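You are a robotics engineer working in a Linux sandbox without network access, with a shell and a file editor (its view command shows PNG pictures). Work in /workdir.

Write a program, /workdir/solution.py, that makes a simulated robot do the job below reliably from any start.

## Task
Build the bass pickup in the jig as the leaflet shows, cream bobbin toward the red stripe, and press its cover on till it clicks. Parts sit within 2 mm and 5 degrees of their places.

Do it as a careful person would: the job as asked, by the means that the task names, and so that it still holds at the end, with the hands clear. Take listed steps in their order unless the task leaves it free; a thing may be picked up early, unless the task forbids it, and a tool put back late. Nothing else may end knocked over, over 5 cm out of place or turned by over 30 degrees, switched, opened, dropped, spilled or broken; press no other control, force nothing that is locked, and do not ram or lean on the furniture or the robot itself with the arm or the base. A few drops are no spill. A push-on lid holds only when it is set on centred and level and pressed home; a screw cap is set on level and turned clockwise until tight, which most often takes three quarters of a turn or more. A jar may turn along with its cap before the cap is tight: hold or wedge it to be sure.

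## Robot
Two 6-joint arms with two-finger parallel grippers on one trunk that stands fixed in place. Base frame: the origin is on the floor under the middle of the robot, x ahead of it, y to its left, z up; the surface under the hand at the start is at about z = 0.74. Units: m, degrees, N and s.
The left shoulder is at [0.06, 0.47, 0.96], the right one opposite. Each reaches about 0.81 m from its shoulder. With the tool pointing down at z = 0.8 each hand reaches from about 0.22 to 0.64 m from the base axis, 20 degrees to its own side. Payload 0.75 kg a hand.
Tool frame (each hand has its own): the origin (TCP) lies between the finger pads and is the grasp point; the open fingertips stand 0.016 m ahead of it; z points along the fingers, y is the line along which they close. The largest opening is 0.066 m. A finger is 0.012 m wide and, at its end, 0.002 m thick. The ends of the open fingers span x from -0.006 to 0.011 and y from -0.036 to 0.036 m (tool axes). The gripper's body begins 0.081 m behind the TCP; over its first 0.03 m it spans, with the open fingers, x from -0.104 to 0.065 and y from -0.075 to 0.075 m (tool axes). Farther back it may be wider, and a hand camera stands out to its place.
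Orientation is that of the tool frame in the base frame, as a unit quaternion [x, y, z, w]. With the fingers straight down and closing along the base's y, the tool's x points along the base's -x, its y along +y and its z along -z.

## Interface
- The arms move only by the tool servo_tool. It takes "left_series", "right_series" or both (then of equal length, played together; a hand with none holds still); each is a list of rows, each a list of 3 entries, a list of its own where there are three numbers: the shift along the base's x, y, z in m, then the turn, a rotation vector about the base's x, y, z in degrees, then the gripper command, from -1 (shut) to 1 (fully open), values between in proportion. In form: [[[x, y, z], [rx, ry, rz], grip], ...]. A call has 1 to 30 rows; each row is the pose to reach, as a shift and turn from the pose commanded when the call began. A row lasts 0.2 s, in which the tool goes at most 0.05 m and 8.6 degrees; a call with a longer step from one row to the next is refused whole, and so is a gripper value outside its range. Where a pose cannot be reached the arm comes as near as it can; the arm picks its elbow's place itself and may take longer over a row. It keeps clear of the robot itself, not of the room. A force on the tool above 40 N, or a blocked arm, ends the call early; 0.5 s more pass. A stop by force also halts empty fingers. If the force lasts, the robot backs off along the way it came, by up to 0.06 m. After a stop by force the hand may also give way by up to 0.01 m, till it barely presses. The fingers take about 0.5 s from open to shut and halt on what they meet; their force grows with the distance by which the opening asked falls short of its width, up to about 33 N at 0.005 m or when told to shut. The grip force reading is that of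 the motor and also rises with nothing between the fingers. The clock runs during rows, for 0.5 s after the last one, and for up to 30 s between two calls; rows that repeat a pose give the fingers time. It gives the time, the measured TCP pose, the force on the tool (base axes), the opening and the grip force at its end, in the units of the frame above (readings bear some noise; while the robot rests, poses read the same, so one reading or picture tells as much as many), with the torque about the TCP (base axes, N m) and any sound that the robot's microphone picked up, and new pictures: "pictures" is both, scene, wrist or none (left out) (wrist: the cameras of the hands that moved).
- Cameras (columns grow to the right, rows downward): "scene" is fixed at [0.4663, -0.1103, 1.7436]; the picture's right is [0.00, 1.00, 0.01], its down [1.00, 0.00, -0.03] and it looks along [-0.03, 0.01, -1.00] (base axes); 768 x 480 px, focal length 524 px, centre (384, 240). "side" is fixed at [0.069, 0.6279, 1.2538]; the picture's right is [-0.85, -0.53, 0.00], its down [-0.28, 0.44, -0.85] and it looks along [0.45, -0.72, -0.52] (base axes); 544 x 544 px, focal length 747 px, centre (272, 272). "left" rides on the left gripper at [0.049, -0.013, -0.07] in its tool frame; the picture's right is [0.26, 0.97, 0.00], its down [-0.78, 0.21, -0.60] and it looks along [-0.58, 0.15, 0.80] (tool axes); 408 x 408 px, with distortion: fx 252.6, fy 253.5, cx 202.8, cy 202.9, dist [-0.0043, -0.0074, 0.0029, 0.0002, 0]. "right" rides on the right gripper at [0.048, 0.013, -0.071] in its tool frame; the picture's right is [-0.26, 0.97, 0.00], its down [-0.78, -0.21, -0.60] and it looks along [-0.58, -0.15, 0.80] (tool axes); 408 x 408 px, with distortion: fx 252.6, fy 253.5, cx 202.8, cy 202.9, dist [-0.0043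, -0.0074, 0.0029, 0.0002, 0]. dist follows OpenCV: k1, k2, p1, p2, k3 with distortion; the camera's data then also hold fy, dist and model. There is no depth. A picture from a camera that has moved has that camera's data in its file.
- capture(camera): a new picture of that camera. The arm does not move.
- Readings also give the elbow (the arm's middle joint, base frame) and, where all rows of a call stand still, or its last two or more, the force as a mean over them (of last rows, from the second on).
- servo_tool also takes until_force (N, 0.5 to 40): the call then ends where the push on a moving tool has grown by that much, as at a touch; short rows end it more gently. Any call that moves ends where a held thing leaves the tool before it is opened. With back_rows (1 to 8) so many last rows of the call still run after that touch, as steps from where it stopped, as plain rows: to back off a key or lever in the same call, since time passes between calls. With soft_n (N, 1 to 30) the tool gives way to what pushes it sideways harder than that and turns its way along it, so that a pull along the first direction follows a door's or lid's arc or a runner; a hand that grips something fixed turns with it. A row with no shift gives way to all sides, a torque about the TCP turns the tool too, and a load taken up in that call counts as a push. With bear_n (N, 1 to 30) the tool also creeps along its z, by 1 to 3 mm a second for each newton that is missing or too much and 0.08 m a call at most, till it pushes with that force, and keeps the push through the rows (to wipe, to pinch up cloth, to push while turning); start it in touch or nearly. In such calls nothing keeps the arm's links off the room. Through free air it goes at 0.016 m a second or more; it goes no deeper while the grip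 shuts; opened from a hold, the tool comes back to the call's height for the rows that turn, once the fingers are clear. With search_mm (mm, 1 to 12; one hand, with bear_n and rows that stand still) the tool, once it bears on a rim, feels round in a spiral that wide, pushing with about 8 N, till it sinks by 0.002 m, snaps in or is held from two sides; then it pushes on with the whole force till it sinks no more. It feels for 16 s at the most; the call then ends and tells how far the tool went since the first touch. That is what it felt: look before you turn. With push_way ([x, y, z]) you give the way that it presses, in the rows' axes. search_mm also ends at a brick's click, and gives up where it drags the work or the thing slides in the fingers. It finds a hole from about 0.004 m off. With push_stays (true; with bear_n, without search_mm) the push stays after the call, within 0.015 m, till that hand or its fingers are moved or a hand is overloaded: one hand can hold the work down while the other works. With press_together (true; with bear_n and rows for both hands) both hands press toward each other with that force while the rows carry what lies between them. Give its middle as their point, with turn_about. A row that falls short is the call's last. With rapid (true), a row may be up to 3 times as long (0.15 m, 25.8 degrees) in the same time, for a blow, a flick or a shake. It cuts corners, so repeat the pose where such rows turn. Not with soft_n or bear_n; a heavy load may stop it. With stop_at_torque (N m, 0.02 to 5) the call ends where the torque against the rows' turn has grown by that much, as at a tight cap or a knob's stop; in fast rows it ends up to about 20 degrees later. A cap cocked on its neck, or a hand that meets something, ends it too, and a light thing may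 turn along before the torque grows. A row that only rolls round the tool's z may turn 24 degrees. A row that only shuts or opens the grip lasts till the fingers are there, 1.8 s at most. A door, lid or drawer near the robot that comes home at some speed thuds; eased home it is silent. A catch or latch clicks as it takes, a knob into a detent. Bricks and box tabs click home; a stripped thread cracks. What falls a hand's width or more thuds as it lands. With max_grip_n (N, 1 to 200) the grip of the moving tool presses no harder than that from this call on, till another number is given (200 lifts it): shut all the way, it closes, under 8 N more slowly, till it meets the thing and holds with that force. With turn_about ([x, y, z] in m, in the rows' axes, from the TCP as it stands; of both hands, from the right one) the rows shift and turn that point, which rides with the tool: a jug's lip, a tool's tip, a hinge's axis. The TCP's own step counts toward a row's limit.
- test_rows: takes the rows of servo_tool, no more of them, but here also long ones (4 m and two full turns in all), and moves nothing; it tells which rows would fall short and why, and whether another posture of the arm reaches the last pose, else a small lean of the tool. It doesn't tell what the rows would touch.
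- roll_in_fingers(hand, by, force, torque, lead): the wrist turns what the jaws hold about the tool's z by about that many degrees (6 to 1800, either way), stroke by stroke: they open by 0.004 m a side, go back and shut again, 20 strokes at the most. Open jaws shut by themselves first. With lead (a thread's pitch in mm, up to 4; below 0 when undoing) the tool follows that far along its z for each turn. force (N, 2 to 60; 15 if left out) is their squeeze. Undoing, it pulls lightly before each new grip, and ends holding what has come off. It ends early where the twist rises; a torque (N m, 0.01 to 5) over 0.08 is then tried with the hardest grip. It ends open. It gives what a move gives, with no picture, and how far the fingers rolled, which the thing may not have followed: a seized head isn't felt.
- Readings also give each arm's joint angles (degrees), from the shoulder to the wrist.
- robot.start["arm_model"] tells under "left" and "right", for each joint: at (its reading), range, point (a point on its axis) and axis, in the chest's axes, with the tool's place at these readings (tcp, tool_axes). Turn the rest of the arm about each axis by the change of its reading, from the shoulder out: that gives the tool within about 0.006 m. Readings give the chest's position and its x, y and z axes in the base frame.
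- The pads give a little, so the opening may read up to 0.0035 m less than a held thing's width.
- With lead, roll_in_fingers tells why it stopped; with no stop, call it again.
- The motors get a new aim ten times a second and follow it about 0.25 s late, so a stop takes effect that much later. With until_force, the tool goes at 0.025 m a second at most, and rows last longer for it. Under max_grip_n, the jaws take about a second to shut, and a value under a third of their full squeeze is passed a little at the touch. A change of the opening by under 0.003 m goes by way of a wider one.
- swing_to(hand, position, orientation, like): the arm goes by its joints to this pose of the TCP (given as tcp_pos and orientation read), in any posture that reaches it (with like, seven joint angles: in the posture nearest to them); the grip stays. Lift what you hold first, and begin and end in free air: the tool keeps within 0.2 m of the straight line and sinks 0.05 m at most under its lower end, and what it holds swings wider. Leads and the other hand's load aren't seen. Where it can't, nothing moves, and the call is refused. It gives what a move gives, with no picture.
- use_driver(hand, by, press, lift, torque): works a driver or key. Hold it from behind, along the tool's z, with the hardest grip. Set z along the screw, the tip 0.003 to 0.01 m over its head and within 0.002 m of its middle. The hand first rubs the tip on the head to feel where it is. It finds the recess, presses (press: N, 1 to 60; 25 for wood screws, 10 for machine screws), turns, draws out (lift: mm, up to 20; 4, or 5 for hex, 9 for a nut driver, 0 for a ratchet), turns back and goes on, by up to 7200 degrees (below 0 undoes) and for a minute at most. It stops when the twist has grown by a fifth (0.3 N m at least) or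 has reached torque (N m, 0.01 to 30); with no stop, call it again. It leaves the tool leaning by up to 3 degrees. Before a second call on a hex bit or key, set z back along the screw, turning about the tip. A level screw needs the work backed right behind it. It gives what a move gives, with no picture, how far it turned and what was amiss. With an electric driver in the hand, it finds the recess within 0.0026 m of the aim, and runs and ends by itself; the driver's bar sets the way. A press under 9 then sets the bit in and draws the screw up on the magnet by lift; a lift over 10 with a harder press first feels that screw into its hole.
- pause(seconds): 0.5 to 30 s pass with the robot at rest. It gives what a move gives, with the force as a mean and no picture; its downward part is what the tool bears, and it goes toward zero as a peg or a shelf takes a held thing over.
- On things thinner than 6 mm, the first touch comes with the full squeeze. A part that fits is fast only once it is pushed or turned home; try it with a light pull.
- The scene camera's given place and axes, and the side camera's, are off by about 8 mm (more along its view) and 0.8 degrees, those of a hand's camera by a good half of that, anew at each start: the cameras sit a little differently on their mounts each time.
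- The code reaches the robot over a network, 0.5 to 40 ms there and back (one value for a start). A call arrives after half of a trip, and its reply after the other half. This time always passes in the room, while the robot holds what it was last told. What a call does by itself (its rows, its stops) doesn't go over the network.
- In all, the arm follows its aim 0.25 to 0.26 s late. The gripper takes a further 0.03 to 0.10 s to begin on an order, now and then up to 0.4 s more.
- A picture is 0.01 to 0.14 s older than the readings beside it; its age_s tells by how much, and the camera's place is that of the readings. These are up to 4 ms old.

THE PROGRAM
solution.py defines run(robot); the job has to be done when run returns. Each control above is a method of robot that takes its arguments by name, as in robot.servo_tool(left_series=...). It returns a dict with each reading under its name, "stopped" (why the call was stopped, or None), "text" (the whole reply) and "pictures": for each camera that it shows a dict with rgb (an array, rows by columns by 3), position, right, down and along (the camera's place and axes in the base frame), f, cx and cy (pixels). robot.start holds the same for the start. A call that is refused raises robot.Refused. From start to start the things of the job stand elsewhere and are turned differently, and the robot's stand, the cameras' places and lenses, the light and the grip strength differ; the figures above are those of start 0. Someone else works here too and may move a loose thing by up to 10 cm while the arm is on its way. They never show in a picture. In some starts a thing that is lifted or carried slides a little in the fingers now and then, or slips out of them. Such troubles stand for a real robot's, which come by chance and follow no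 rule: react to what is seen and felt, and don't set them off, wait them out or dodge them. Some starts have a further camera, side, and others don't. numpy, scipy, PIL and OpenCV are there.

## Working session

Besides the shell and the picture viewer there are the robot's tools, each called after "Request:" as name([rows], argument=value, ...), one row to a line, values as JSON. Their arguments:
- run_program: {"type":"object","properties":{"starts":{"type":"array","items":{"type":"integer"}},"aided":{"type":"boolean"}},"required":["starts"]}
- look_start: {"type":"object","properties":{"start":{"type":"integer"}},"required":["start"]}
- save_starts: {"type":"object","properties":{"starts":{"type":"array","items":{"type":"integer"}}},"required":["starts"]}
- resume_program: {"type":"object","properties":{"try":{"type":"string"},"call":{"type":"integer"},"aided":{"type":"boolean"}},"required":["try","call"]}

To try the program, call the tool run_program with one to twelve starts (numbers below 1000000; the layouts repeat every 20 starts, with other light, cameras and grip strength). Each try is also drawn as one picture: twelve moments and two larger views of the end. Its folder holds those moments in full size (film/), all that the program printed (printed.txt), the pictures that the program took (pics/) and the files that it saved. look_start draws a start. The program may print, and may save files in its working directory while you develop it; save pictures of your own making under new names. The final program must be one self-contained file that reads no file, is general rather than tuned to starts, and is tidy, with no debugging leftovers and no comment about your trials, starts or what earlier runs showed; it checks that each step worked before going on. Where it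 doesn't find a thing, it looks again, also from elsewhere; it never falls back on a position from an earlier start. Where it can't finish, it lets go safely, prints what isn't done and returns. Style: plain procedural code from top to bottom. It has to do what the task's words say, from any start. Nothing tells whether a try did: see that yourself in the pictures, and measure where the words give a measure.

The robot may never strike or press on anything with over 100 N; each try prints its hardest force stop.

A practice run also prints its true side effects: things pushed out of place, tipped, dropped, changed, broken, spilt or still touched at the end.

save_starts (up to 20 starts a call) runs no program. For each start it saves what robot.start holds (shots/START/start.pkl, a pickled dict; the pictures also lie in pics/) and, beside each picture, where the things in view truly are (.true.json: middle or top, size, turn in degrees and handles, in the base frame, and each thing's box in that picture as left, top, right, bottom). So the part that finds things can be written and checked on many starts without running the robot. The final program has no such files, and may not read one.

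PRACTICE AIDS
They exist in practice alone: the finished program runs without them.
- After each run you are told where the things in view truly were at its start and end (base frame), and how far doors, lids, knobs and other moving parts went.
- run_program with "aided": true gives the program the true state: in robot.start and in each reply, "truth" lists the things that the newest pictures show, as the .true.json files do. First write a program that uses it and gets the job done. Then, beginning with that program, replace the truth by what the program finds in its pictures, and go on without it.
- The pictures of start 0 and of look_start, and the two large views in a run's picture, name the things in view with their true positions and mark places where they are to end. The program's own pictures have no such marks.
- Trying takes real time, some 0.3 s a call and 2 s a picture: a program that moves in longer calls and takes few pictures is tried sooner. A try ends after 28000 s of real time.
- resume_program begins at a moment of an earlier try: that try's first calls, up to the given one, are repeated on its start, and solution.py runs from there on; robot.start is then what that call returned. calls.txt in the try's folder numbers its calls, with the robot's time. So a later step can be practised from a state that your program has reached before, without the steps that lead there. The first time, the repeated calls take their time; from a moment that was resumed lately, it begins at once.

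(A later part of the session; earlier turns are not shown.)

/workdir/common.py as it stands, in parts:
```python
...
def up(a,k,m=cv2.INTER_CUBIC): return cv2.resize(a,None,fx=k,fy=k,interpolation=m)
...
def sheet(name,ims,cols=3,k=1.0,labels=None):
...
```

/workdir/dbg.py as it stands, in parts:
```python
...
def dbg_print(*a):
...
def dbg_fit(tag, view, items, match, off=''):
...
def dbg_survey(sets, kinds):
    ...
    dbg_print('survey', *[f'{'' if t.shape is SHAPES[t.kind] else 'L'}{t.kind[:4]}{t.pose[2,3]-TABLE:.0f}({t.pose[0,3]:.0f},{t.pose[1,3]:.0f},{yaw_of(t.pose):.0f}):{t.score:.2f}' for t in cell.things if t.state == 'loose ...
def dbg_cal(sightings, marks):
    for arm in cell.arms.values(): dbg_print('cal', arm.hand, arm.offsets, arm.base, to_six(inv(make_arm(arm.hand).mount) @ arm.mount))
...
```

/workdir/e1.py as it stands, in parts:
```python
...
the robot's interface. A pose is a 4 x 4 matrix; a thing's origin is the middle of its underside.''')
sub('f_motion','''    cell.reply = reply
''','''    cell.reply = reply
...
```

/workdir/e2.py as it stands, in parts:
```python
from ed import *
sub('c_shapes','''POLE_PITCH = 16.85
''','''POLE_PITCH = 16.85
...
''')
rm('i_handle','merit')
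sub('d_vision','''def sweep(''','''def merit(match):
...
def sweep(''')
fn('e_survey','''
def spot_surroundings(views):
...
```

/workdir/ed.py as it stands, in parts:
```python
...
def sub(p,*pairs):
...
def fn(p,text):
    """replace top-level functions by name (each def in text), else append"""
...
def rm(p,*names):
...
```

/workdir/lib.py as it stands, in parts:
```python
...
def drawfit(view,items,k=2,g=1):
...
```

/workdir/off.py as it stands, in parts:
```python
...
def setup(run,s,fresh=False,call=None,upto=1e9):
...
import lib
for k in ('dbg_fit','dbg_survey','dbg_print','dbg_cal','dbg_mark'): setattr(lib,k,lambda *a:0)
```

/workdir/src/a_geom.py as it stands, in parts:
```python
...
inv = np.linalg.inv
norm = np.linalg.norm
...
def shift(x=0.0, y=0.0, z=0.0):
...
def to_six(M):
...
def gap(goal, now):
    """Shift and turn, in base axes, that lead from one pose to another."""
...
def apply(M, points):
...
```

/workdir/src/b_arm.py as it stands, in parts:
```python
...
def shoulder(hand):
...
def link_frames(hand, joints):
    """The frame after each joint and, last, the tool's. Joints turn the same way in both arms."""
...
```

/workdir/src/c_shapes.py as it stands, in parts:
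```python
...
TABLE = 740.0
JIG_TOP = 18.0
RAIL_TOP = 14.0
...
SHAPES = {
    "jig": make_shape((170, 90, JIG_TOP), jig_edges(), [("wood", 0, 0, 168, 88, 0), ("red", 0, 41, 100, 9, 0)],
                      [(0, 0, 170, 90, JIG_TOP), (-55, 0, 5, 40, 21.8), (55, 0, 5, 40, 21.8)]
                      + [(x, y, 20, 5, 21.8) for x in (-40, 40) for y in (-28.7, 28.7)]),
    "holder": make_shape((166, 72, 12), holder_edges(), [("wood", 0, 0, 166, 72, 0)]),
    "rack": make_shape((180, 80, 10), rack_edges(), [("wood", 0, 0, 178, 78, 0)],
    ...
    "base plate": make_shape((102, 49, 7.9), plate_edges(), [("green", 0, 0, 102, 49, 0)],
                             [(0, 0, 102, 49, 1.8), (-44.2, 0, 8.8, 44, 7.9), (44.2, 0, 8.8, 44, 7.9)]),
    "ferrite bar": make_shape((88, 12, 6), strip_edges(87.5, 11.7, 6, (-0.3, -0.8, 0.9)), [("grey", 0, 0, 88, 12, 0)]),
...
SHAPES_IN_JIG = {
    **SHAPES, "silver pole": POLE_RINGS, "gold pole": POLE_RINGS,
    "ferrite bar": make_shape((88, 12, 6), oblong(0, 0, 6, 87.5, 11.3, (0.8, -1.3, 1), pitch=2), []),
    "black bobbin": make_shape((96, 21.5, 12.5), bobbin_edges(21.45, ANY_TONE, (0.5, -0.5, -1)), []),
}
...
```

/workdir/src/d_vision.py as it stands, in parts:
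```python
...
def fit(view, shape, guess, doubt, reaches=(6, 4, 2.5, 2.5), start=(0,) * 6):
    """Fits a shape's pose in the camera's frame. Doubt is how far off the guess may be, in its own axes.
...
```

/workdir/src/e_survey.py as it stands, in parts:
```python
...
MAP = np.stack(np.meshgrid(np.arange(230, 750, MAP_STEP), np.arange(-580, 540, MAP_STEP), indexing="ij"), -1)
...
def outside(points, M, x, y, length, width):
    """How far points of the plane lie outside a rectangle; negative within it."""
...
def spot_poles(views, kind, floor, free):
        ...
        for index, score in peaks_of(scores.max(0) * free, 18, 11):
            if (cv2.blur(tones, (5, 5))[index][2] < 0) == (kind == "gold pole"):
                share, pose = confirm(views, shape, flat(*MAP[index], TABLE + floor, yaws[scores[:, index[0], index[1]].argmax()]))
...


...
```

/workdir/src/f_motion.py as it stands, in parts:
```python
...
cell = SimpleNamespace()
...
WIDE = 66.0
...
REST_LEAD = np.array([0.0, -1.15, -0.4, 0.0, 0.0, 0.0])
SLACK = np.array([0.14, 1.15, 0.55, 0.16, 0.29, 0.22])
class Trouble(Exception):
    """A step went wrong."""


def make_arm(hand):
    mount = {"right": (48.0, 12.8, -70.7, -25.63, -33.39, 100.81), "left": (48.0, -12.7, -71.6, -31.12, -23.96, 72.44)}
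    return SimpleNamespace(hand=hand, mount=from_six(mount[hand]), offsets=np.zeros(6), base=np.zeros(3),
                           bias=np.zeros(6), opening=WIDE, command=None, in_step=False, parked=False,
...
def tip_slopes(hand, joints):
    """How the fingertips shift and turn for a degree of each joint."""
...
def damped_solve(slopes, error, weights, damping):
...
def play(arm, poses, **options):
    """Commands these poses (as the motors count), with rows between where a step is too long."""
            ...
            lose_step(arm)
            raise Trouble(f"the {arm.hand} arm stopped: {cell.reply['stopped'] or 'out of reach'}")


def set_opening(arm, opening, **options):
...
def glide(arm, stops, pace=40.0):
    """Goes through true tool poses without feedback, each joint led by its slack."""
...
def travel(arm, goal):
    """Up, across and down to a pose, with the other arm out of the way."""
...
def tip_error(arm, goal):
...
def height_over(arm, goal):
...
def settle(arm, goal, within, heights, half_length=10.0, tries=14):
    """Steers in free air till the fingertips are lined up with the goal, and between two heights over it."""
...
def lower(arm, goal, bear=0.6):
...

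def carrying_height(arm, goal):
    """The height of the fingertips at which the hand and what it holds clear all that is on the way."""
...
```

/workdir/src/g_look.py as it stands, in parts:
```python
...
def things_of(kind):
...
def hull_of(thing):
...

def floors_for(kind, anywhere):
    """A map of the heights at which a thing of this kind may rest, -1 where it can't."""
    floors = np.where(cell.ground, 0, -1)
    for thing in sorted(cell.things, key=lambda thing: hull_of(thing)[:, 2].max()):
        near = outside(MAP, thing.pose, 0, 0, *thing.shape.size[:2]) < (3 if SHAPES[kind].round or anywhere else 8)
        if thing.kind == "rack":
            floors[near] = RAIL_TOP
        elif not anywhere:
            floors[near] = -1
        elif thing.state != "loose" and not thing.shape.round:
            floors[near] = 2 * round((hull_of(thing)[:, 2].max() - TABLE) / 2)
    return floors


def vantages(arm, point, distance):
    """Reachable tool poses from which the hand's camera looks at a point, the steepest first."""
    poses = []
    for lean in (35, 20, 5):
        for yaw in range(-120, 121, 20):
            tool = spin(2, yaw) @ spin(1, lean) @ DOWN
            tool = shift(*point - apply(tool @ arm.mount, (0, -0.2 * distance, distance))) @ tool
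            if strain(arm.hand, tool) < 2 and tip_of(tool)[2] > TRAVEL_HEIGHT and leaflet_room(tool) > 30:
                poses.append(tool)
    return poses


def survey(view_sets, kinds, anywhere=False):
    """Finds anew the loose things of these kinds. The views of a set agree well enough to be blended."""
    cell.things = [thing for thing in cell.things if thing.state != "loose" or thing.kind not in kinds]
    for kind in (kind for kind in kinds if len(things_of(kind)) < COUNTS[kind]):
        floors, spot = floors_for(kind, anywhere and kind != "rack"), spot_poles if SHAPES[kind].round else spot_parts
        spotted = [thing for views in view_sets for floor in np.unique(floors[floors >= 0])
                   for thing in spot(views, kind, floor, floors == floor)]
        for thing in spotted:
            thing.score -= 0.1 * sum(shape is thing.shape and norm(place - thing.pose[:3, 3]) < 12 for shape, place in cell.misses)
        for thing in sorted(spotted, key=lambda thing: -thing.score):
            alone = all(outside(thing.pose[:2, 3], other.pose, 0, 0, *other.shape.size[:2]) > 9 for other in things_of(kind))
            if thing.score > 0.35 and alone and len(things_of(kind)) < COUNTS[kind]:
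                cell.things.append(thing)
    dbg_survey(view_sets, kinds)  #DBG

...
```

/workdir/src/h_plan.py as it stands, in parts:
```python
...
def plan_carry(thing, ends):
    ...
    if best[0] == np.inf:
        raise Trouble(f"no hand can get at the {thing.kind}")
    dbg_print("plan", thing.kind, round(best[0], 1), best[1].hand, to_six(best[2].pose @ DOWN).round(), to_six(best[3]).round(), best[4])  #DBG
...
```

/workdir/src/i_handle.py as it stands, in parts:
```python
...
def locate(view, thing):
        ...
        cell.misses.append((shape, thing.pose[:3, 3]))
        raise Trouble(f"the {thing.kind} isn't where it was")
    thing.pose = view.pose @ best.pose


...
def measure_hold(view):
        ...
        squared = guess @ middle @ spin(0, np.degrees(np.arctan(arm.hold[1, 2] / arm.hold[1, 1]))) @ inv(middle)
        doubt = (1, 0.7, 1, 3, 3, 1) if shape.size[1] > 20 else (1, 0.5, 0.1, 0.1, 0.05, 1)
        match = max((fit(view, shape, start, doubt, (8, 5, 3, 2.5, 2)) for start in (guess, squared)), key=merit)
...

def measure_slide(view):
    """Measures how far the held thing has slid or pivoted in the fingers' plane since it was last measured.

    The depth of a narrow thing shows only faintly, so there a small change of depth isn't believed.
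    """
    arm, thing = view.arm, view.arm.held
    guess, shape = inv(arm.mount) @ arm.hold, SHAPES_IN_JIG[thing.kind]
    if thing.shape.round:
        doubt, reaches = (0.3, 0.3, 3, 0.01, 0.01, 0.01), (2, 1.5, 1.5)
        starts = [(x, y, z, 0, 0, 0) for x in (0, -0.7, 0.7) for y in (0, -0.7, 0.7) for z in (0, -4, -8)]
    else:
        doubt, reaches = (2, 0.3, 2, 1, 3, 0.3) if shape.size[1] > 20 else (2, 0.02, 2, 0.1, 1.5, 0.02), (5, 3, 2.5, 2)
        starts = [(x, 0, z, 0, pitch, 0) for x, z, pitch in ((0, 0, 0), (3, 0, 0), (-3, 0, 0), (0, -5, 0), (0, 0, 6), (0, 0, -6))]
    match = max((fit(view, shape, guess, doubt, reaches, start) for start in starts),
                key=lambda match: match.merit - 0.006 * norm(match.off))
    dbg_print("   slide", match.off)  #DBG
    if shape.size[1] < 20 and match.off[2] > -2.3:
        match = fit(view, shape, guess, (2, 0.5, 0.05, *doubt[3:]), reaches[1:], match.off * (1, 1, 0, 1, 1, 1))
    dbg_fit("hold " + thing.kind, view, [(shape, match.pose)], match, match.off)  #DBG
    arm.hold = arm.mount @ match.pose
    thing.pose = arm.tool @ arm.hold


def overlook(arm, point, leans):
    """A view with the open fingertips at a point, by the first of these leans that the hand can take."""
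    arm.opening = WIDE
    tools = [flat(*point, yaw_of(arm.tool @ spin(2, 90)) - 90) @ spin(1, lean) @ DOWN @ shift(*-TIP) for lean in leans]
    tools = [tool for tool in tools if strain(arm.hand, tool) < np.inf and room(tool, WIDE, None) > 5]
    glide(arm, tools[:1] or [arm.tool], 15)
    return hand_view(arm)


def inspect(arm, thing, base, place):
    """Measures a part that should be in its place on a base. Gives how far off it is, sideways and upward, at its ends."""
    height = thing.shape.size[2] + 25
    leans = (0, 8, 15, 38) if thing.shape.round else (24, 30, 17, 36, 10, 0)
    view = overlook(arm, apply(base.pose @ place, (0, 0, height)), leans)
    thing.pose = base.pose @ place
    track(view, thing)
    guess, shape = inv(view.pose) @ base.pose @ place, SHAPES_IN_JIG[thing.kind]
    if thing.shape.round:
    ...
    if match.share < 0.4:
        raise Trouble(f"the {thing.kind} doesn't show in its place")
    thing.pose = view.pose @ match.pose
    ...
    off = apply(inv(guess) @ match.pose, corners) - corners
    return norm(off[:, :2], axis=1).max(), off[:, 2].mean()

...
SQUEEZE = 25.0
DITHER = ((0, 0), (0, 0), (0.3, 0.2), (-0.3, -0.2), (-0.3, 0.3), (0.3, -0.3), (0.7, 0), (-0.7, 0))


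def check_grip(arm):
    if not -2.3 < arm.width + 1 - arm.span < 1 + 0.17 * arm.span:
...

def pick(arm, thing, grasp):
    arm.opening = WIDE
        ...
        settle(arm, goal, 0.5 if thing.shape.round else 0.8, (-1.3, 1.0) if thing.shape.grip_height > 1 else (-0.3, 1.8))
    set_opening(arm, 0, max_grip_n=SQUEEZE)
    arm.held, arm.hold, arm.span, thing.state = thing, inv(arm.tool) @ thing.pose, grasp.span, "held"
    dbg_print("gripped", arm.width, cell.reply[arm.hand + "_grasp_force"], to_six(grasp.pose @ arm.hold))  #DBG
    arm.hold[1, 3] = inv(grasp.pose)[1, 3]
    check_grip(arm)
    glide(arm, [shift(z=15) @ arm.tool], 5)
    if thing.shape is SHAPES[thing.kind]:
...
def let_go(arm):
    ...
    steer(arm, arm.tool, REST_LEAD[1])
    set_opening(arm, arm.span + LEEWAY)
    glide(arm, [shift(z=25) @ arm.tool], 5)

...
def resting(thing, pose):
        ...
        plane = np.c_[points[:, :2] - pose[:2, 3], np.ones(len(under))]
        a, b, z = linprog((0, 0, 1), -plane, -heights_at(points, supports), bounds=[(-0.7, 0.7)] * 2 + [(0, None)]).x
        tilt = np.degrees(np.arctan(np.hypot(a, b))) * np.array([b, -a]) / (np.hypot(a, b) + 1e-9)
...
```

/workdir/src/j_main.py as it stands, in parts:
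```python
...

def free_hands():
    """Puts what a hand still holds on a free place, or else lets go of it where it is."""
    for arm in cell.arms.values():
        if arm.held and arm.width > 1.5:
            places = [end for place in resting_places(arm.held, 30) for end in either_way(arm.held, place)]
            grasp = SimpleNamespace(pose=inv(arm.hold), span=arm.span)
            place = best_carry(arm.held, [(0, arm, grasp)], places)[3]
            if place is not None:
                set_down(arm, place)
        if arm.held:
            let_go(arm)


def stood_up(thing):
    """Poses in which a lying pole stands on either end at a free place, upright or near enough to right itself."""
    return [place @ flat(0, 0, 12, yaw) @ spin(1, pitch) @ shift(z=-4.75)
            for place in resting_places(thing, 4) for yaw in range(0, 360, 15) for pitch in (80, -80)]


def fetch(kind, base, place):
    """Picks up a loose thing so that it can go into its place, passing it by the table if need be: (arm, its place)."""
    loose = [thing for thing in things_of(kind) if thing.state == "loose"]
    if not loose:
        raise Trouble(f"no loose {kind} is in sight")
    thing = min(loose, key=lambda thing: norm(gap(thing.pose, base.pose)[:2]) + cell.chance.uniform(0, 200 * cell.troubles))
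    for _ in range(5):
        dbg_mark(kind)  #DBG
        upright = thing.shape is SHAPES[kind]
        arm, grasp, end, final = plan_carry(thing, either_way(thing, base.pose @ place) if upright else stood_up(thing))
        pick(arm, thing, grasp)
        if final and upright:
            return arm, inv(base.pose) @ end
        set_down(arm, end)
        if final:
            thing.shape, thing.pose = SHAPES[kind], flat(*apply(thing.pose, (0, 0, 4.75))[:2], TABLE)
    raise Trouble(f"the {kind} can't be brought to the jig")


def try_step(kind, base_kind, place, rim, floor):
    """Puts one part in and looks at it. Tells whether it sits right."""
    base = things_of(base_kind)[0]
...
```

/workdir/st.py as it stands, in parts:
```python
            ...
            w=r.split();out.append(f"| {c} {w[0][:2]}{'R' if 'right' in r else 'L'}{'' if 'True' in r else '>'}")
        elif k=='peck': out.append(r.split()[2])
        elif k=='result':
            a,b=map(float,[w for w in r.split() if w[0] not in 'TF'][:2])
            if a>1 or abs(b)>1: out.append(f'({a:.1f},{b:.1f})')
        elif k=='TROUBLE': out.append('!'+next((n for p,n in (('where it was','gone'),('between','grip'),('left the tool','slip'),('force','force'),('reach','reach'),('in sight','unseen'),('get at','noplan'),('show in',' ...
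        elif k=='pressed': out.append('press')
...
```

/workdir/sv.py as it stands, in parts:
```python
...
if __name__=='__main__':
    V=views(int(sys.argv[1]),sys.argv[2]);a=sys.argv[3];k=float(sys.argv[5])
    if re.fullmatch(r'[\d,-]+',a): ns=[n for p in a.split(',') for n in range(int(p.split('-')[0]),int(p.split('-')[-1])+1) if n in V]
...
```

```bash
cd /workdir && awk '/^\[1500 /,/^\[1650 /' runs/027_start0/log.txt | grep -v 'TEXT\| st \| own\|track\|survey 0' | sed 's/  */ /g' | cut -c1-120
```

```text
[1500 t1716] MARK silver pole
[1500 t1716] plan silver pole 0.8 right [ -3. 5. 29. -10. 6. 120.] [ 545. -110. 759. 0. -0. 60.] True
[1505 t1729] #305 locate silver pole 30/30 [ 0.26 -0.68 -0.01 -0. -0. 0. ]
[1513 t1737] gripped 7.9 22.7 [-0.09 -0.61 -0.84 -0.38 -0.06 0.1 ]
[1516 t1739] #306 fresh silver pole 13/16 [-0.04 -0.69 -0. 0. -0. 0. ]
[1519 t1743] slide [-0.04 0.19 -1.39 -0. -0. -0. ]
[1519 t1743] #307 hold silver pole 13/16 [-0.12 0.02 0. 0. 0. 0. ]
[1526 t1749] slide [ 0.13 0.07 -1.53 -0. 0. -0. ]
[1526 t1749] #309 hold silver pole 17/18 [ 0.42 -0.25 -0. 0. 0. -0. ]
[1550 t1767] peck 19 10.1 10.7 [ -0.09 -0.65 -20.86 0.13 0.44 -0.15]
[1563 t1777] slide [ 0.03 0.02 -0.73 -0. 0. -0. ]
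[1563 t1777] #311 hold silver pole 14/18 [ 0.16 -0.13 -0. 0. 0. -0. ]
[1580 t1790] peck 20.9 10.1 9.3 [ -2.57 0.64 -19.44 -0.31 0.19 -0.14]
[1583 t1792] slide [-0.02 -0.15 -1.31 0. -0. 0. ]
[1583 t1792] #313 hold silver pole 11/19 [ 0.1 -0.46 -0. 0. 0. 0. ]
[1614 t1816] peck 20.9 10.1 5.7 [ -1.94 1.19 -15.84 -0.01 -0.08 -0.01]
[1628 t1826] slide [-0.05 -0.29 -2.2 0. -0. 0. ]
[1628 t1826] #315 hold silver pole 12/18 [ 0.17 -0.73 -0. 0. 0. 0. ]
[1645 t1839] peck 20.9 10.1 0.1 [ -0.02 -0.88 -10.27 -0.09 0.16 -0.16]
[1651 t1844] #318 seated silver pole 14/48 [ 0.54 -0.42 -0. 0. -0. 0. ]
[1651 t1844] TROUBLE the silver pole doesn't show in its place
[1688 t1892] survey rack-0(461,-339,4):0.91 silv-0(441,265,0):0.92 silv-0(350,239,-0):0.81 Lsilv18(525,-149,-1):0.76 Lsi
[1688 t1892] MARK silver pole
[1688 t1892] plan silver pole 10.7 right [-13. 0. 14. -59. 0. 170.] [318. -16. 751. 42. 72. -50.] True
[1693 t1913] #331 locate silver pole 19/40 [13.94 -0.78 3.98 0. -0. 0.85]
[1693 t1913] TROUBLE the silver pole isn't where it was
[1731 t1964] survey rack-0(461,-337,4):0.90 silv-0(441,265,-0):0.92 silv-0(350,240,-0):0.85 Lsilv18(504,-132,90):0.73 Ls
[1731 t1964] MARK silver pole
[1731 t1964] plan silver pole 7.3 left [ -1. -3. 29. -0. -0. -105.] [320. -20. 740. 0. 0. -45.] False
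[1736 t1990] #344 locate silver pole 30/30 [-0.24 -0.11 -0.01 -0. 0. 0. ]
[1751 t2003] gripped 8.4 23.2 [-0.52 0.04 -0.44 0.03 0.3 -0.03]
[1754 t2005] #345 fresh silver pole 15/19 [-0.22 0.23 -0. 0. -0. -0. ]
[1763 t2016] MARK silver pole
[1763 t2016] plan silver pole 1.4 right [ 8. -2. 28. 3. 20. -15.] [ 546. -109. 760. 0. 0. 180.] True
[1768 t2027] #346 locate silver pole 30/30 [-0.99 0.54 -0. 0. -0. -0. ]
[1786 t2042] gripped 8.200000000000001 24.2 [-0.17 -0.04 1.46 -0.24 -0.24 -0.07]
[1789 t2044] #347 fresh silver pole 13/19 [-0.02 0.16 -0. -0. 0. -0. ]
[1794 t2057] slide [ 0.15 -0.14 -1.85 0. 0. -0. ]
[1794 t2057] #348 hold silver pole 16/19 [ 0.12 -0.07 -0. 0. 0. -0. ]
[1798 t2060] slide [ 0.05 -0.11 -2.33 0. 0. -0. ]
[1798 t2060] #350 hold silver pole 19/20 [ 0.05 -0.11 -2.33 0. 0. -0. ]
[1815 t2074] peck 19 10.2 -0.2 [ 0.62 0.29 -9.92 0.3 -0.41 -0.09]
[1821 t2079] #353 seated silver pole 48/48 [-0.11 0.1 -0. -0. -0. -0. ]
[1821 t2079] result 0.14989680003153724 -0.004417998579651972 False
[1821 t2079] MARK silver pole
[1821 t2079] plan silver pole 4.0 right [-13. 0. 14. -59. 0. 170.] [318. -16. 751. 42. 72. -50.] True
[1826 t2093] #354 locate silver pole 37/40 [-3.43 0.73 -2.63 -0.67 25.73 0.68]
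[1844 t2109] gripped 0.0 15.3 [ 1.83 5.64 -2.45 0.5 0.28 0.66]
[1844 t2109] TROUBLE the silver pole isn't between the fingers
[1887 t2171] survey rack-0(461,-339,4):0.86 silv-0(441,265,0):0.92 Lsilv18(506,-55,90):0.76 Lsilv18(544,-149,0):0.67
[1887 t2171] MARK silver pole
[1887 t2171] plan silver pole 4.0 right [-13. 0. 14. -59. 0. 170.] [318. -16. 751. 42. 72. -50.] True
[1891 t2190] #367 locate silver pole 37/40 [-1.08 1.75 -1.22 0. 24.36 0.74]
[1908 t2204] gripped 0.0 7.6 [2.19 6.04 0.12 0.2 0.01 0.58]
[1908 t2204] TROUBLE the silver pole isn't between the fingers
[1950 t2264] survey rack-0(461,-339,4):0.89 silv-0(441,265,-0):0.93 Lsilv18(502,-130,90):0.74 Lsilv18(543,-149,-1):0.71
[1950 t2264] MARK silver pole
[1950 t2264] plan silver pole 4.3 right [-13. 0. 14. -59. 0. 170.] [318. -16. 751. 42. 72. -50.] True
[1955 t2285] #380 locate silver pole 19/40 [-5.63 3.65 17.83 34.99 0.11 0.94]
[1955 t2285] TROUBLE the silver pole isn't where it was
[1992 t2334] survey rack-0(461,-339,4):0.86 silv-0(441,265,0):0.92 Lsilv18(524,-149,-0):0.69 Lsilv18(503,-52,90):0.67
[1992 t2334] MARK silver pole
[1992 t2334] plan silver pole 4.0 right [-13. 0. 14. -59. 0. 170.] [318. -16. 751. 42. 72. -50.] True
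[1997 t2354] #393 locate silver pole 18/40 [10.19 4.23 17.82 34.99 -0.04 0.12]
[1997 t2354] TROUBLE the silver pole isn't where it was
[2034 t2403] survey rack-0(461,-337,4):0.87 silv-0(441,265,-0):0.91 Lsilv18(503,-52,90):0.69 Lsilv18(503,-131,90):0.66
[2034 t2403] MARK silver pole
[2034 t2403] plan silver pole 5.9 left [ 0. 6. 29. -8. 8. 90.] [300. -40. 740. 0. 0. -60.] False
[2037 t2418] #406 locate silver pole 30/30 [-0.67 -0.51 -0.01 -0. -0. -0. ]
[2054 t2432] gripped 8.200000000000001 24.4 [ 1.1 -0.12 1.11 0.33 0.1 0.2 ]
[2057 t2434] #407 fresh silver pole 14/17 [ 0.25 0. -0. 0. -0. 0. ]
[2066 t2446] MARK silver pole
[2066 t2446] plan silver pole 0.6 right [ 3. 5. 29. -5. 9. 60.] [547. -93. 760. 0. 0. 165.] True
[2070 t2454] #408 locate silver pole 6/30 [-3.93 2.26 0. -0. 0. -0. ]
[2070 t2454] TROUBLE the silver pole isn't where it was
[2109 t2507] survey rack-0(461,-337,4):0.89 Lsilv18(506,-55,90):0.81 Lsilv-0(360,-129,22):0.68 Lsilv18(504,-136,90):0.67
[2109 t2507] MARK silver pole
[2109 t2507] TROUBLE no hand can get at the silver pole
[2148 t2572] survey rack-0(461,-339,4):0.90 Lsilv18(503,-52,90):0.68 Lsilv-0(429,-111,111):0.66 Lsilv18(503,-136,90):0.6
[2148 t2572] MARK silver pole
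[2148 t2572] plan silver pole 7.3 right [-13. 0. 14. -59. 0. 170.] [318. -16. 751. 42. 72. -50.] True
[2151 t2584] #433 locate silver pole 36/40 [ 1.03 -0.87 -2.71 0. 23.84 1.29]
[2173 t2602] gripped 0.0 12.1 [ 2.37 5.56 -2.52 0.67 0.19 0.68]
[2173 t2602] TROUBLE the silver pole isn't between the fingers
[2215 t2663] survey rack-0(461,-339,4):0.87 Lsilv18(502,-136,90):0.66 Lsilv18(503,-51,90):0.64 Lsilv18(544,-150,-0):0.61
[2215 t2663] MARK silver pole
[2215 t2663] plan silver pole 12.2 right [-13. 0. 14. -59. 0. 170.] [318. -16. 751. 42. 72. -50.] True
[2219 t2680] #446 locate silver pole 37/40 [-4.28 -1.1 -1.01 0. 25.18 1.32]
[2237 t2696] gripped 0.0 15.9 [ 1.45 2.76 -1.16 -0.05 0.3 0.29]
[2237 t2696] TROUBLE the silver pole isn't between the fingers
[2280 t2757] survey rack-0(462,-339,3):0.84 Lsilv18(503,-52,90):0.72 Lsilv-0(356,-129,21):0.61 Lsilv18(502,-137,89):0.61
[2280 t2757] MARK silver pole
[2280 t2757] plan silver pole 9.1 right [-13. 0. 14. -59. 0. 170.] [318. -16. 751. 42. 72. -50.] True
[2284 t2773] #459 locate silver pole 37/40 [ 1.49 -1.01 -2.78 0. 23.04 1.6 ]
[2304 t2790] TROUBLE the right arm stopped: stopped in row 1 (right hand): the force on the tool passed its limit at 40 
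[2305 t2790] TROUBLE the right arm stopped: stopped in row 2 (right hand): the force on the tool passed its limit at 56 
[2346 t2848] survey rack-0(461,-339,4):0.91 Lsilv18(502,-130,90):0.74 Lsilv18(505,-53,91):0.67 Lsilv-0(420,-108,20):0.63
[2346 t2848] MARK silver pole
[2346 t2848] plan silver pole 10.1 right [-13. 0. 14. -59. 0. 170.] [318. -16. 751. 42. 72. -50.] True
[2350 t2866] #472 locate silver pole 37/40 [-3.19 0.67 -1.22 0.64 24.5 -0.18]
[2369 t2882] gripped 0.0 17.0 [ 1.54 2.81 -1.17 0.35 -0.23 0.47]
[2369 t2882] TROUBLE the silver pole isn't between the fingers
[2411 t2942] survey rack-0(461,-337,4):0.90 Lsilv18(503,-52,90):0.69 Lsilv18(503,-136,90):0.66 Lsilv14(482,-307,3):0.60
[2411 t2942] MARK silver pole
[2411 t2942] plan silver pole 16.3 right [-13. 0. 14. -59. 0. 170.] [318. -16. 751. 42. 72. -50.] True
[2415 t2961] #485 locate silver pole 36/40 [-4.16 -0.72 -1.1 0. 26.04 0.75]
[2435 t2978] gripped 0.0 11.6 [ 1.54 4.6 -0.93 0.54 0.14 0.49]
[2435 t2978] TROUBLE the silver pole isn't between the fingers
[2439 t2985] MARK end
```

```bash
cd /workdir && rm -f v/a.png; sed -i "s/V=views(int(sys.argv\[1\]),sys.argv\[2\]);a=sys.argv\[3\]/a=sys.argv[3];V=views(int(sys.argv[1]),sys.argv[2],max(map(int,re.findall(r'[0-9]+',a)),default=1e9))/" sv.py; python sv.py 27 0 '305,306,307,309,311,313,315,318' 4 1.3 90,20,310,240; awk '/^\[1540 /,/^\[1551 /' runs/027_start0/log.txt | grep -v TEXT | sed 's/  */ /g' | cut -c1-110
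```

```text
[1540 t1760] st [ 0.52 0.41 -0.12 -0.02 -0.43 -0.03] z55.9 lead [-1.15 -0.3 ] Fz 1.0
[1541 t1760] st [ 0.95 -0.14 -0.2 -0.03 -0.45 -0.07] z56.0 lead [-1.15 -0.28] Fz 0.5
[1542 t1761] st [ 1.3 -0.28 -0.36 -0.08 -0.52 -0.05] z56.1 lead [-1.15 -0.28] Fz 0.7
[1543 t1762] st [ 0.91 -1.07 -0.45 -0.05 -0.26 -0.13] z56.2 lead [-1.15 -0.29] Fz 2.0
[1544 t1763] st [ 0.92 -1.15 -0.46 -0.08 -0.26 -0.03] z56.2 lead [-1.15 -0.28] Fz 0.9
[1545 t1764] st [ 0.78 -0.96 -0.04 0.13 0.04 -0.06] z55.8 lead [-1.15 0.45] Fz 7.8
[1546 t1764] st [ 0.69 -0.87 -0.13 0.12 0.05 0.02] z55.9 lead [-1.15 -0.3 ] Fz 4.1
[1547 t1765] st [-0.18 -0.76 -1.12 0.21 0.6 0.03] z55.5 lead [-0.35 0.5 ] Fz 11.2
[1548 t1766] st [-0.08 -0.64 -1.47 0.14 0.43 -0.15] z55.5 lead [-0.1 -0.39] Fz 6.7
[1549 t1766] st [-0. -0.65 -1.59 0.14 0.43 -0.15] z55.6 lead [ 0.15 -0.38] Fz 7.0
[1550 t1767] st [-0.09 -0.65 -1.51 0.13 0.44 -0.15] z55.6 lead [ 0.4 -0.38] Fz 7.2
[1550 t1767] peck 19 10.1 10.7 [ -0.09 -0.65 -20.86 0.13 0.44 -0.15]
```

View /workdir/v/a.png

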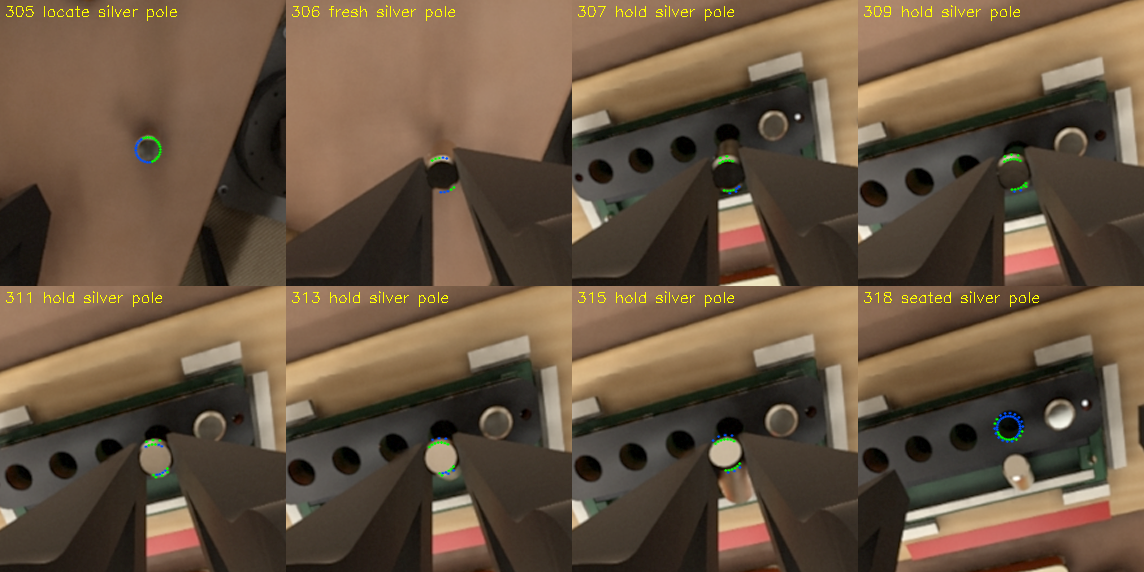

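```bash
cd /workdir && python - <<'EOF'
import re,glob
for d in sorted(glob.glob('runs/027_*')):
    L=open(d+'/log.txt').read().split('\n');o=[]
    for a,b,c in zip(L,L[1:],L[2:]):
        if ' slide' in a and 'pole' in b: o.append('%.1f'%float(re.findall(r'-?\d+\.\d*',a)[2]))
        if 'peck' in a and o and o[-1][0]!='<': o.append('<%s>'%a.split()[5])
    print(d[5:],' '.join(o[:36]))
EOF
awk '/^\[1290 /,/^\[1470 /' runs/027_start0/log.txt | grep -v 'TEXT\| st \| own\|track\|survey 0\|MARK' | sed 's/  */ /g' | cut -c1-200
```

```text
027_start0 0.0 0.0 <-3.1> -1.4 -1.5 <10.7> -0.7 <9.3> -1.3 <5.7> -2.2 <0.1> -1.9 -2.3 <-0.2>
027_start15 0.2 0.0 <-3.1> 0.1 -0.1 <-1.8> -0.0 0.1 <-1.4> 0.4 0.2 <-1.2>
027_start17 0.5 0.6 <-1.2> -0.1 -0.3 <-0.5> -0.3 0.0 <-0.4> 0.2 0.2 <5.8> 0.0 <-3.1> -0.1 0.1 <-3.0> -0.1 0.4 <-1.0> -0.3 0.0 <-0.3> 0.5 0.1 <-0.6> -0.1 0.5 <-4.1> -0.1 -0.2 <-1.9>
027_start2 0.2 0.0 <-2.3> -0.0 0.4 <-2.8> -0.2 -0.1 <-1.5> 0.6 -0.1 <-1.7> 0.3 0.0 <-0.3> 0.1 0.2 <-0.2> -0.0 0.1 <-1.3> -0.4 -0.7 <-1.5> -0.9 -0.6 <10.1> -0.6 <-1.8> -0.4 -0.5 <-0.6>
027_start7 
027_start8 0.1 -0.1 <-1.7> -1.0 -0.9 <-1.6> 0.0 -0.1 <-0.1> -0.4 0.1 <7.5> 0.1 <-0.4> -0.1 -0.0 <-2.2> -0.0 -0.2 <-1.2> 0.1 -0.0 <-0.5> -0.6 0.1 <-0.1> -0.3 0.1 <-0.4> 0.4 -0.3 <-0.3>
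```

```bash
cd /workdir && cat > rg.sh <<'EOF'
# rg.sh RUN START FROM TO [drop-regex]
awk -v a=$3 -v b=$4 '{c=substr($1,2)+0} c>=a && c<=b' runs/$(printf %03d $1)_start$2/log.txt | grep -vE "${5:- st | own|track|MARK}|survey 0|TEXT None [^ ]* joints allow[^h]*the tool[^h]*\$" | sed 's/  */ /g; s/\[ /[/g; s/ \]/]/g; s/^\[\([0-9]*\) t[0-9]*\]/\1/; s/-0\. /0 /g; s/ 0\. / 0 /g' | cut -c1-${W:-130}
EOF
chmod +x rg.sh; W=170 ./rg.sh 27 0 1290 1435
```

```text
1294 survey rack-0(461,-337,4):0.87 silv-0(538,241,0):0.95 silv-0(441,266,-0):0.92 silv-0(350,239,-0):0.81 Lsilv18(544,-149,-1):0.73
1294 plan silver pole 3.7 right [-13. 0 14. -59. 0 170.] [318. -16. 751. 42. 72. -50.] True
1299 #264 locate silver pole 21/40 [-17.59 2.67 3.53 0 0. 0.7]
1319 gripped 0.0 5.1 [-4.75 -6.65 -15.66 -0.67 1.45 -0.85]
1319 TROUBLE the silver pole isn't between the fingers
1360 survey rack-0(460,-338,4):0.89 silv-0(537,241,0):0.95 silv-0(441,265,0):0.91 silv-0(350,240,0):0.81 Lsilv18(544,-149,-0):0.71
1360 plan silver pole 4.1 right [-13. 0 14. -59. 0 170.] [318. -16. 751. 42. 72. -50.] True
1365 #277 locate silver pole 19/40 [-3.28 2.36 3.52 0 0 0.11]
1365 TROUBLE the silver pole isn't where it was
1403 survey rack-0(461,-339,4):0.90 silv-0(538,241,0):0.95 silv-0(440,265,-0):0.93 silv-0(350,240,-0):0.83 Lsilv18(503,-57,89):0.72
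1403 plan silver pole 5.8 right [-13. 0 14. -59. 0 170.] [318. -16. 751. 42. 72. -50.] True
1407 #290 locate silver pole 32/40 [0.01 -1.04 3.52 0 0 0.2]
1424 gripped 4.6 32.5 [-2.74 9.33 -12.43 1.25 1.31 0.81]
1424 TROUBLE the silver pole isn't between the fingers
1425 TEXT stopped in row 10 (right hand): the held thing left the tool; the commanded pose is now the measured one ["right joints allow a turn about the tool's z of: [90.
1425 TROUBLE the right arm stopped: stopped in row 10 (right hand): the held thing left the tool; the commanded pose is now the measured one
```

```bash
cd /workdir && for s in 15 8 2 17 7; do grep -m1 '\] survey' runs/027_start$s/log.txt | grep -oE 'L?(silv|gold)[^ ]*' | sed 's/-0(/(/; s/0(/(/; s/,-\?0)/)/' | tr '\n' ' '; echo; done; grep 'locate silver.*/40' runs/027_start8/log.txt; rm -f v/a.png; python - <<'EOF'
from off import *
ims=[]
for s in (15,8):
    V=setup(27,s)
    v=[v for v in V.values() if v.tag=='locate silver pole' and len(v.items[0][0].edges)==40][0]
    ims.append(drawfit(v,v.items,2,.8)[60:500,180:620])
sheet('a',ims,2,1,['15','8'])
EOF
```

```text
[656 t772] #167 locate silver pole 23/40 [-1.38 -3.26 -0.05  0.   -0.01 -0.06]
```

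View /workdir/v/a.png

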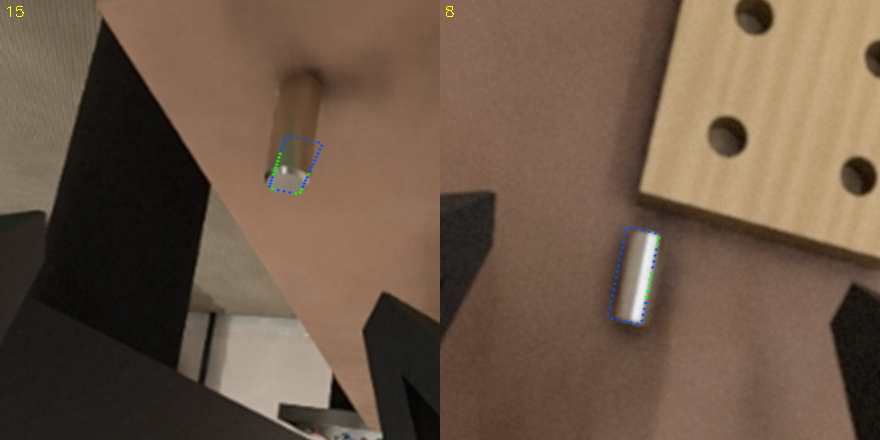

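```bash
cd /workdir && cat > e3.py <<'EOF'
from ed import *
sub('c_shapes','''[(0, 0, 102, 49, 1.8), (-44.2, 0, 8.8, 44, 7.9), (44.2, 0, 8.8, 44, 7.9)]),''',
'''[(0, 0, 102, 49, 1.8), (-46.6, 0, 4.2, 44, 7.9), (46.6, 0, 4.2, 44, 7.9)]
                             + [(x, y, 8.8, 9.6, 7.9) for x in (-44.2, 44.2) for y in (-11.1, 11.1)]),''')
sub('f_motion','''    """A step went wrong."""
''','''    """A step went wrong."""


class Lost(Trouble):
    """A thing has to be looked for anew."""
''','''            raise Trouble(f"the {arm.hand} arm stopped: {cell.reply['stopped'] or 'out of reach'}")
''','''            raise Trouble(f"the {arm.hand} arm {(cell.reply['stopped'] or 'fell short').split(';')[0]}")
''','''def carrying_height(''','''def wiggle(arm, frame):
    """Rubs the held thing lightly to and fro in the plane of a frame, so that it can drop into its place."""
    slopes, poses = tip_slopes(arm.hand, arm.joints + arm.offsets), []
    for i in range(1, 19):
        way = frame[:3, :3] @ (1.8 * np.sin(np.radians(20 * i)), 0.9 * np.sin(np.radians(80 * i)), 0)
        step = damped_solve(slopes, np.r_[way, 0, 0, 0.5 * np.sin(np.radians(50 * i))],
                            (1, 1, 0, 0, 0, 1), (1e4, 1e4, 1e4, 0.01, 0.01, 0.01))
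        lead = REST_LEAD + arm.bias + step + 1.4 * SLACK * np.clip(step / 0.2, -1, 1)
        lead[1] = 0.25
        poses.append(link_frames(arm.hand, arm.joints + lead)[-1])
    play(arm, poses)


def carrying_height(''')
fn('g_look','''
def floors_for(kind, anywhere):
    """A map of the heights at which a thing of this kind may rest, -1 where it can't or where others look like it."""
    floors, small = np.where(cell.ground, 0, -1), SHAPES[kind].round
    for thing in sorted(cell.things, key=lambda thing: hull_of(thing)[:, 2].max()):
        near = outside(MAP, thing.pose, 0, 0, *thing.shape.size[:2]) < (3 if small or anywhere else 8)
        if thing.kind == "rack":
            floors[near] = RAIL_TOP
        elif anywhere and thing.state != "loose" and not thing.shape.round:
            floors[near] = 2 * round((hull_of(thing)[:, 2].max() - TABLE) / 2)
        elif small or not anywhere:
            floors[near] = -1
    if small:
        floors[heights_at(MAP, things_of("jig"), 3) > JIG_TOP + 2] = -1
    return floors


def survey(view_sets, kinds, anywhere=False, around=None):
    """Finds anew the loose things of these kinds, or only those around a point.

    The views of a set agree well enough to be blended.
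    """
    centre, radius = ((0, 0), np.inf) if around is None else (around[:2], 40)
    cell.things = [thing for thing in cell.things
                   if thing.state != "loose" or thing.kind not in kinds or norm(thing.pose[:2, 3] - centre) > radius]
    for kind in (kind for kind in kinds if len(things_of(kind)) < COUNTS[kind]):
        floors, spot = floors_for(kind, anywhere and kind != "rack"), spot_poles if SHAPES[kind].round else spot_parts
        floors[norm(MAP - centre, axis=2) > radius + 8] = -1
        spotted = [thing for views in view_sets for floor in np.unique(floors[floors >= 0])
                   for thing in spot(views, kind, floor, floors == floor)]
        for thing in spotted:
            thing.score -= 0.1 * sum(shape is thing.shape and norm(place - thing.pose[:3, 3]) < 12 for shape, place in cell.misses)
        dbg_spotted(spotted)  #DBG
        for thing in sorted(spotted, key=lambda thing: -thing.score):
            alone = all(outside(thing.pose[:2, 3], other.pose, 0, 0, *other.shape.size[:2]) > 9 for other in things_of(kind))
            if thing.score > 0.35 and alone and len(things_of(kind)) < COUNTS[kind]:
                cell.things.append(thing)
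    dbg_survey(view_sets, kinds)  #DBG


def look_closer(thing):
    """Looks at a doubtful thing from three sides, and finds anew what is there."""
    point, eyes, views = thing.pose[:3, 3], [], []
    arm = min(cell.arms.values(), key=lambda arm: norm(point - shoulder(arm.hand)))
    tools, arm.opening = vantages(arm, point, 190) or vantages(arm, point, 280), WIDE
    for _ in tools[:3]:
        travel(arm, max(tools, key=lambda tool: min((norm(gap(tool @ arm.mount, eye)[:3]) for eye in eyes), default=0)))
        views.append(hand_view(arm))
        eyes.append(views[-1].pose)
    if views:
        survey([views], [thing.kind], anywhere=True, around=point)
''')
sub('e_survey','''            if (cv2.blur(tones''','''            if score > 0 and (cv2.blur(tones''')
sub('h_plan','raise Trouble(f"no hand','raise Lost(f"no hand')
sub('i_handle','raise Trouble(f"the {thing.kind} isn\'t where','raise Lost(f"the {thing.kind} isn\'t where',
'raise Trouble(f"the {thing.kind} doesn\'t show','raise Lost(f"the {thing.kind} doesn\'t show',
'else (1, 0.5, 0.1, 0.1, 0.05, 1)','else (0.3, 0.5, 0.1, 0.1, 0.05, 1)',
'-heights_at(points, supports)','-heights_at(points, supports, -0.8)',
'Gives how far off it is, sideways and upward, at its ends.','Gives how far off its corners are, sideways and upward.',
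'off[:, 2].mean()','off[:, 2].max()',
'''DITHER = ((0, 0), (0, 0), (0.3, 0.2), (-0.3, -0.2), (-0.3, 0.3), (0.3, -0.3), (0.7, 0), (-0.7, 0))
''','',
'''    set_opening(arm, 0, max_grip_n=SQUEEZE)
    arm.held, arm.hold, arm.span, thing.state = thing, inv(arm.tool) @ thing.pose, grasp.span, "held"
    dbg_print("gripped", arm.width, cell.reply[arm.hand + "_grasp_force"], to_six(grasp.pose @ arm.hold))  #DBG
    arm.hold[1, 3] = inv(grasp.pose)[1, 3]
    check_grip(arm)
''','''    if height_over(arm, goal) > 4.5:
        raise Lost(f"something is in the way of the {thing.kind}")
    set_opening(arm, 0, max_grip_n=SQUEEZE)
    arm.held, arm.hold, arm.span, thing.state = thing, inv(arm.tool) @ thing.pose, grasp.span, "held"
    dbg_print("gripped", arm.width, cell.reply[arm.hand + "_grasp_force"], to_six(grasp.pose @ arm.hold))  #DBG
    arm.hold[1, 3] = inv(grasp.pose)[1, 3]
    if not holds(arm):
        let_go(arm)
        raise Trouble(f"the fingers missed the {thing.kind}")
''','''    set_opening(arm, arm.span + LEEWAY)
''','''    set_opening(arm, max(arm.span, arm.width) + LEEWAY)
''')
rm('i_handle','check_grip')
sub('i_handle','def pick(','''def holds(arm):
    return -2.3 < arm.width + 1 - arm.span < 1 + 0.17 * arm.span


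def check_grip(arm):
    if not holds(arm):
        raise Lost(f"the {arm.held.kind} isn't between the fingers")


def pick(''')
fn('i_handle','''
def measure_slide(view):
    """Measures how far the held thing has slid or pivoted in the fingers' plane since it was last measured.

    A narrow strip shows its depth only faintly, and only one end, so small slides of it aren't believed.
    """
    arm, thing = view.arm, view.arm.held
    guess, shape = inv(arm.mount) @ arm.hold, SHAPES_IN_JIG[thing.kind]
    narrow = shape.size[1] < 20 and not thing.shape.round
    if thing.shape.round:
        doubt, reaches = (0.3, 0.3, 3, 0.01, 0.01, 0.01), (2, 1.5, 1.5)
        starts = [(x, y, z, 0, 0, 0) for x in (0, -0.7, 0.7) for y in (0, -0.7, 0.7) for z in (0, -4, -8)]
    else:
        doubt, reaches = (0.05, 0.02, 2, 0.1, 3, 0.02) if narrow else (2, 0.3, 2, 1, 3, 0.3), (5, 3, 2.5, 2)
        starts = [(0, 0, z, 0, pitch, 0) for z, pitch in ((0, 0), (-5, 0), (0, 5), (0, -5))]
        starts += [(x, 0, 0, 0, 0, 0) for x in (3, -3) if not narrow]
    match = max((fit(view, shape, guess, doubt, reaches, start) for start in starts),
                key=lambda match: match.merit - 0.006 * norm(match.off))
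    dbg_print("   slide", match.off)  #DBG
    if narrow and match.off[2] > -2.3:
        match = fit(view, shape, guess, (0.05, 0.5, 0.05, *doubt[3:]), reaches[1:], match.off * (1, 1, 0, 1, 1, 1))
    dbg_fit("hold " + thing.kind, view, [(shape, match.pose)], match, match.off)  #DBG
    arm.hold = arm.mount @ match.pose
    thing.pose = arm.tool @ arm.hold


def insert(arm, base, place, rim, floor):
    """Lowers the held thing into its place on a base, trying again if it catches.

    It meets the rim of its place that far up. The fingers can go down to the floor, a height over the base.
    A pole tilts in the fingers when it catches, so it isn't rubbed in, and is given up sooner.
    """
    thing = arm.held
    travel(arm, shift(z=rim + 22) @ base.pose @ place @ inv(arm.hold))
    goal = aim(arm, base, place)
    glide(arm, [shift(z=rim + 8) @ goal], 6)
    for peck, along in enumerate((0, 0) if thing.shape.round else (0, 0, 1.5, -1.5)):
        settle(arm, shift(z=rim) @ goal, 1.0, (2, 6))
        goal = aim(arm, base, shift(along) @ place)
        spare = max(floor - apply(inv(base.pose) @ goal, finger_points(arm.width))[:, 2].min(), 0.5)
        settle(arm, shift(z=rim) @ goal, 0.35 if thing.shape.size[1] < 20 else 0.45, (1, 4), thing.shape.size[0] / 2, 25)
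        left = lower(arm, shift(z=spare) @ goal, 0.3)
        if left > 1.2 and not thing.shape.round:
            dbg_print("wiggle", round(left, 1), tip_error(arm, goal))  #DBG
            wiggle(arm, base.pose)
            left = lower(arm, shift(z=spare) @ goal, 0.45)
        dbg_print("peck", round(rim, 1), round(spare, 1), round(left, 1), tip_error(arm, goal))  #DBG
        if left < min(1.2 * (peck + 1), 3.6) or cell.clicked:
            return
        glide(arm, [shift(z=max(rim + 3 - spare - left, 4)) @ arm.tool], 4)
    raise Trouble(f"the {thing.kind} doesn't go into its place")
''')
fn('j_main','''
def free_hands():
    """Puts what a hand still holds on a free place, or else lets go of it. Tells whether all went to a known place."""
    known = True
    for arm in cell.arms.values():
        if arm.held and arm.width > 1.5:
            arm.span = arm.width + 1
            places = [end for place in resting_places(arm.held, 30) for end in either_way(arm.held, place)]
            place = best_carry(arm.held, [(0, arm, SimpleNamespace(pose=inv(arm.hold), span=arm.span))], places)[3]
            if place is not None:
                set_down(arm, place)
        if arm.held:
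            let_go(arm)
            known = False
    return known


def choose(kind, base):
    """The loose thing of a kind to take next: a sure one, and near the base. Doubtful poles get a closer look first."""
    for looks in range(3):
        loose = [thing for thing in things_of(kind) if thing.state == "loose"]
        if not loose:
            break
        thing = min(loose, key=lambda thing: norm(gap(thing.pose, base.pose)[:2]) - 3000 * min(thing.score, 0.8))
        if "pole" not in kind or (thing.shape.round and thing.score > 0.8) or (looks and thing.score > 0.55):
            return thing
        look_closer(thing)
        cell.misses.append((thing.shape, thing.pose[:3, 3]))
    raise Lost(f"no loose {kind} is in sight")


def do_step(step):
    """Tries a step till it's done. After trouble, frees the hands and, if need be, looks for the part anew."""
    kind, lost = step[0], False
    for cell.troubles in range(12):
        try:
            if not free_hands() or lost:
                survey([overviews()], ("rack", kind), anywhere=True)
            return try_step(*step)
        except Trouble as trouble:
            print(f"Trying again: {trouble}.")
            dbg_print("TROUBLE", trouble)  #DBG
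            lost = isinstance(trouble, Lost) or cell.troubles % 3 == 2
    raise Trouble(f"the {kind} couldn't be put in")


def try_step(kind, base_kind, place, rim, floor):
    """Puts one part in and makes sure that it sits right."""
    base = things_of(base_kind)[0]
    arm, end = fetch(kind, base, place)
    thing, cell.clicked = arm.held, False
    insert(arm, base, end, rim, floor)
    let_go(arm)
    aside, above = inspect(arm, thing, base, place)
    dbg_print("result", aside, above, cell.clicked)  #DBG
    if "bobbin" in kind and aside < 1.6 and above > 1.6:
        aside, above = inspect(press(thing, 14, 0.8), thing, base, place)
    for bear in (1.5, 2.5, 3.2):
        if kind == "cover" and aside < 3 and not cell.clicked:
            aside, above = inspect(press(thing, 42, bear), thing, base, place)
    if not (cell.clicked if kind == "cover" else aside < 1.7 and above < (2.3 if thing.shape.size[1] > 20 else 3.8)):
        raise Trouble(f"the {kind} doesn't sit right")
    thing.pose, thing.state = base.pose @ place @ levelled(inv(base.pose @ place) @ thing.pose, 0), "built"
    cell.built.append(thing)
''')
sub('j_main','''    loose = [thing for thing in things_of(kind) if thing.state == "loose"]
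    if not loose:
        raise Trouble(f"no loose {kind} is in sight")
    thing = min(loose, key=lambda thing: norm(gap(thing.pose, base.pose)[:2]) + cell.chance.uniform(0, 200 * cell.troubles))
''','''    thing = choose(kind, base)
''')
sub('dbg.py','def dbg_cal(','''def dbg_name(t): return f"{'' if t.shape is SHAPES[t.kind] else 'L'}{t.kind[:2]}{abs(t.pose[2,3]-TABLE):.0f}({t.pose[0,3]:.0f},{t.pose[1,3]:.0f}){t.score:.2f}"
def dbg_spotted(S):
    if S and 'pole' in S[0].kind: dbg_print('spotted', *map(dbg_name, sorted(S, key=lambda t: -t.score)[:9]))
def dbg_cal(''')
sub('off.py',"'dbg_mark')","'dbg_mark','dbg_spotted')")
sub('st.py',"        elif k=='peck'","        elif k=='wiggle': out.append('w'+r.split()[0])\n        elif k=='peck'","if a>1 or abs(b)>1","if a>1.2 or abs(b)>1.6","('hole','hole')","('go into','nogo'),('sit right','sit'),('missed','miss'),('in the way','blocked')")
EOF
python e3.py && python build.py final && python build.py 17 && grep -n "^def " src/j_main.py | tr '\n' ' '
```

```text
18:def free_hands(): 34:def choose(kind, base): 48:def stood_up(thing): 54:def fetch(kind, base, place): 70:def try_step(kind, base_kind, place, rim, floor): 90:def do_step(step): 105:def get_bearings(): 119:def withdraw(): 131:def run(robot): 
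```

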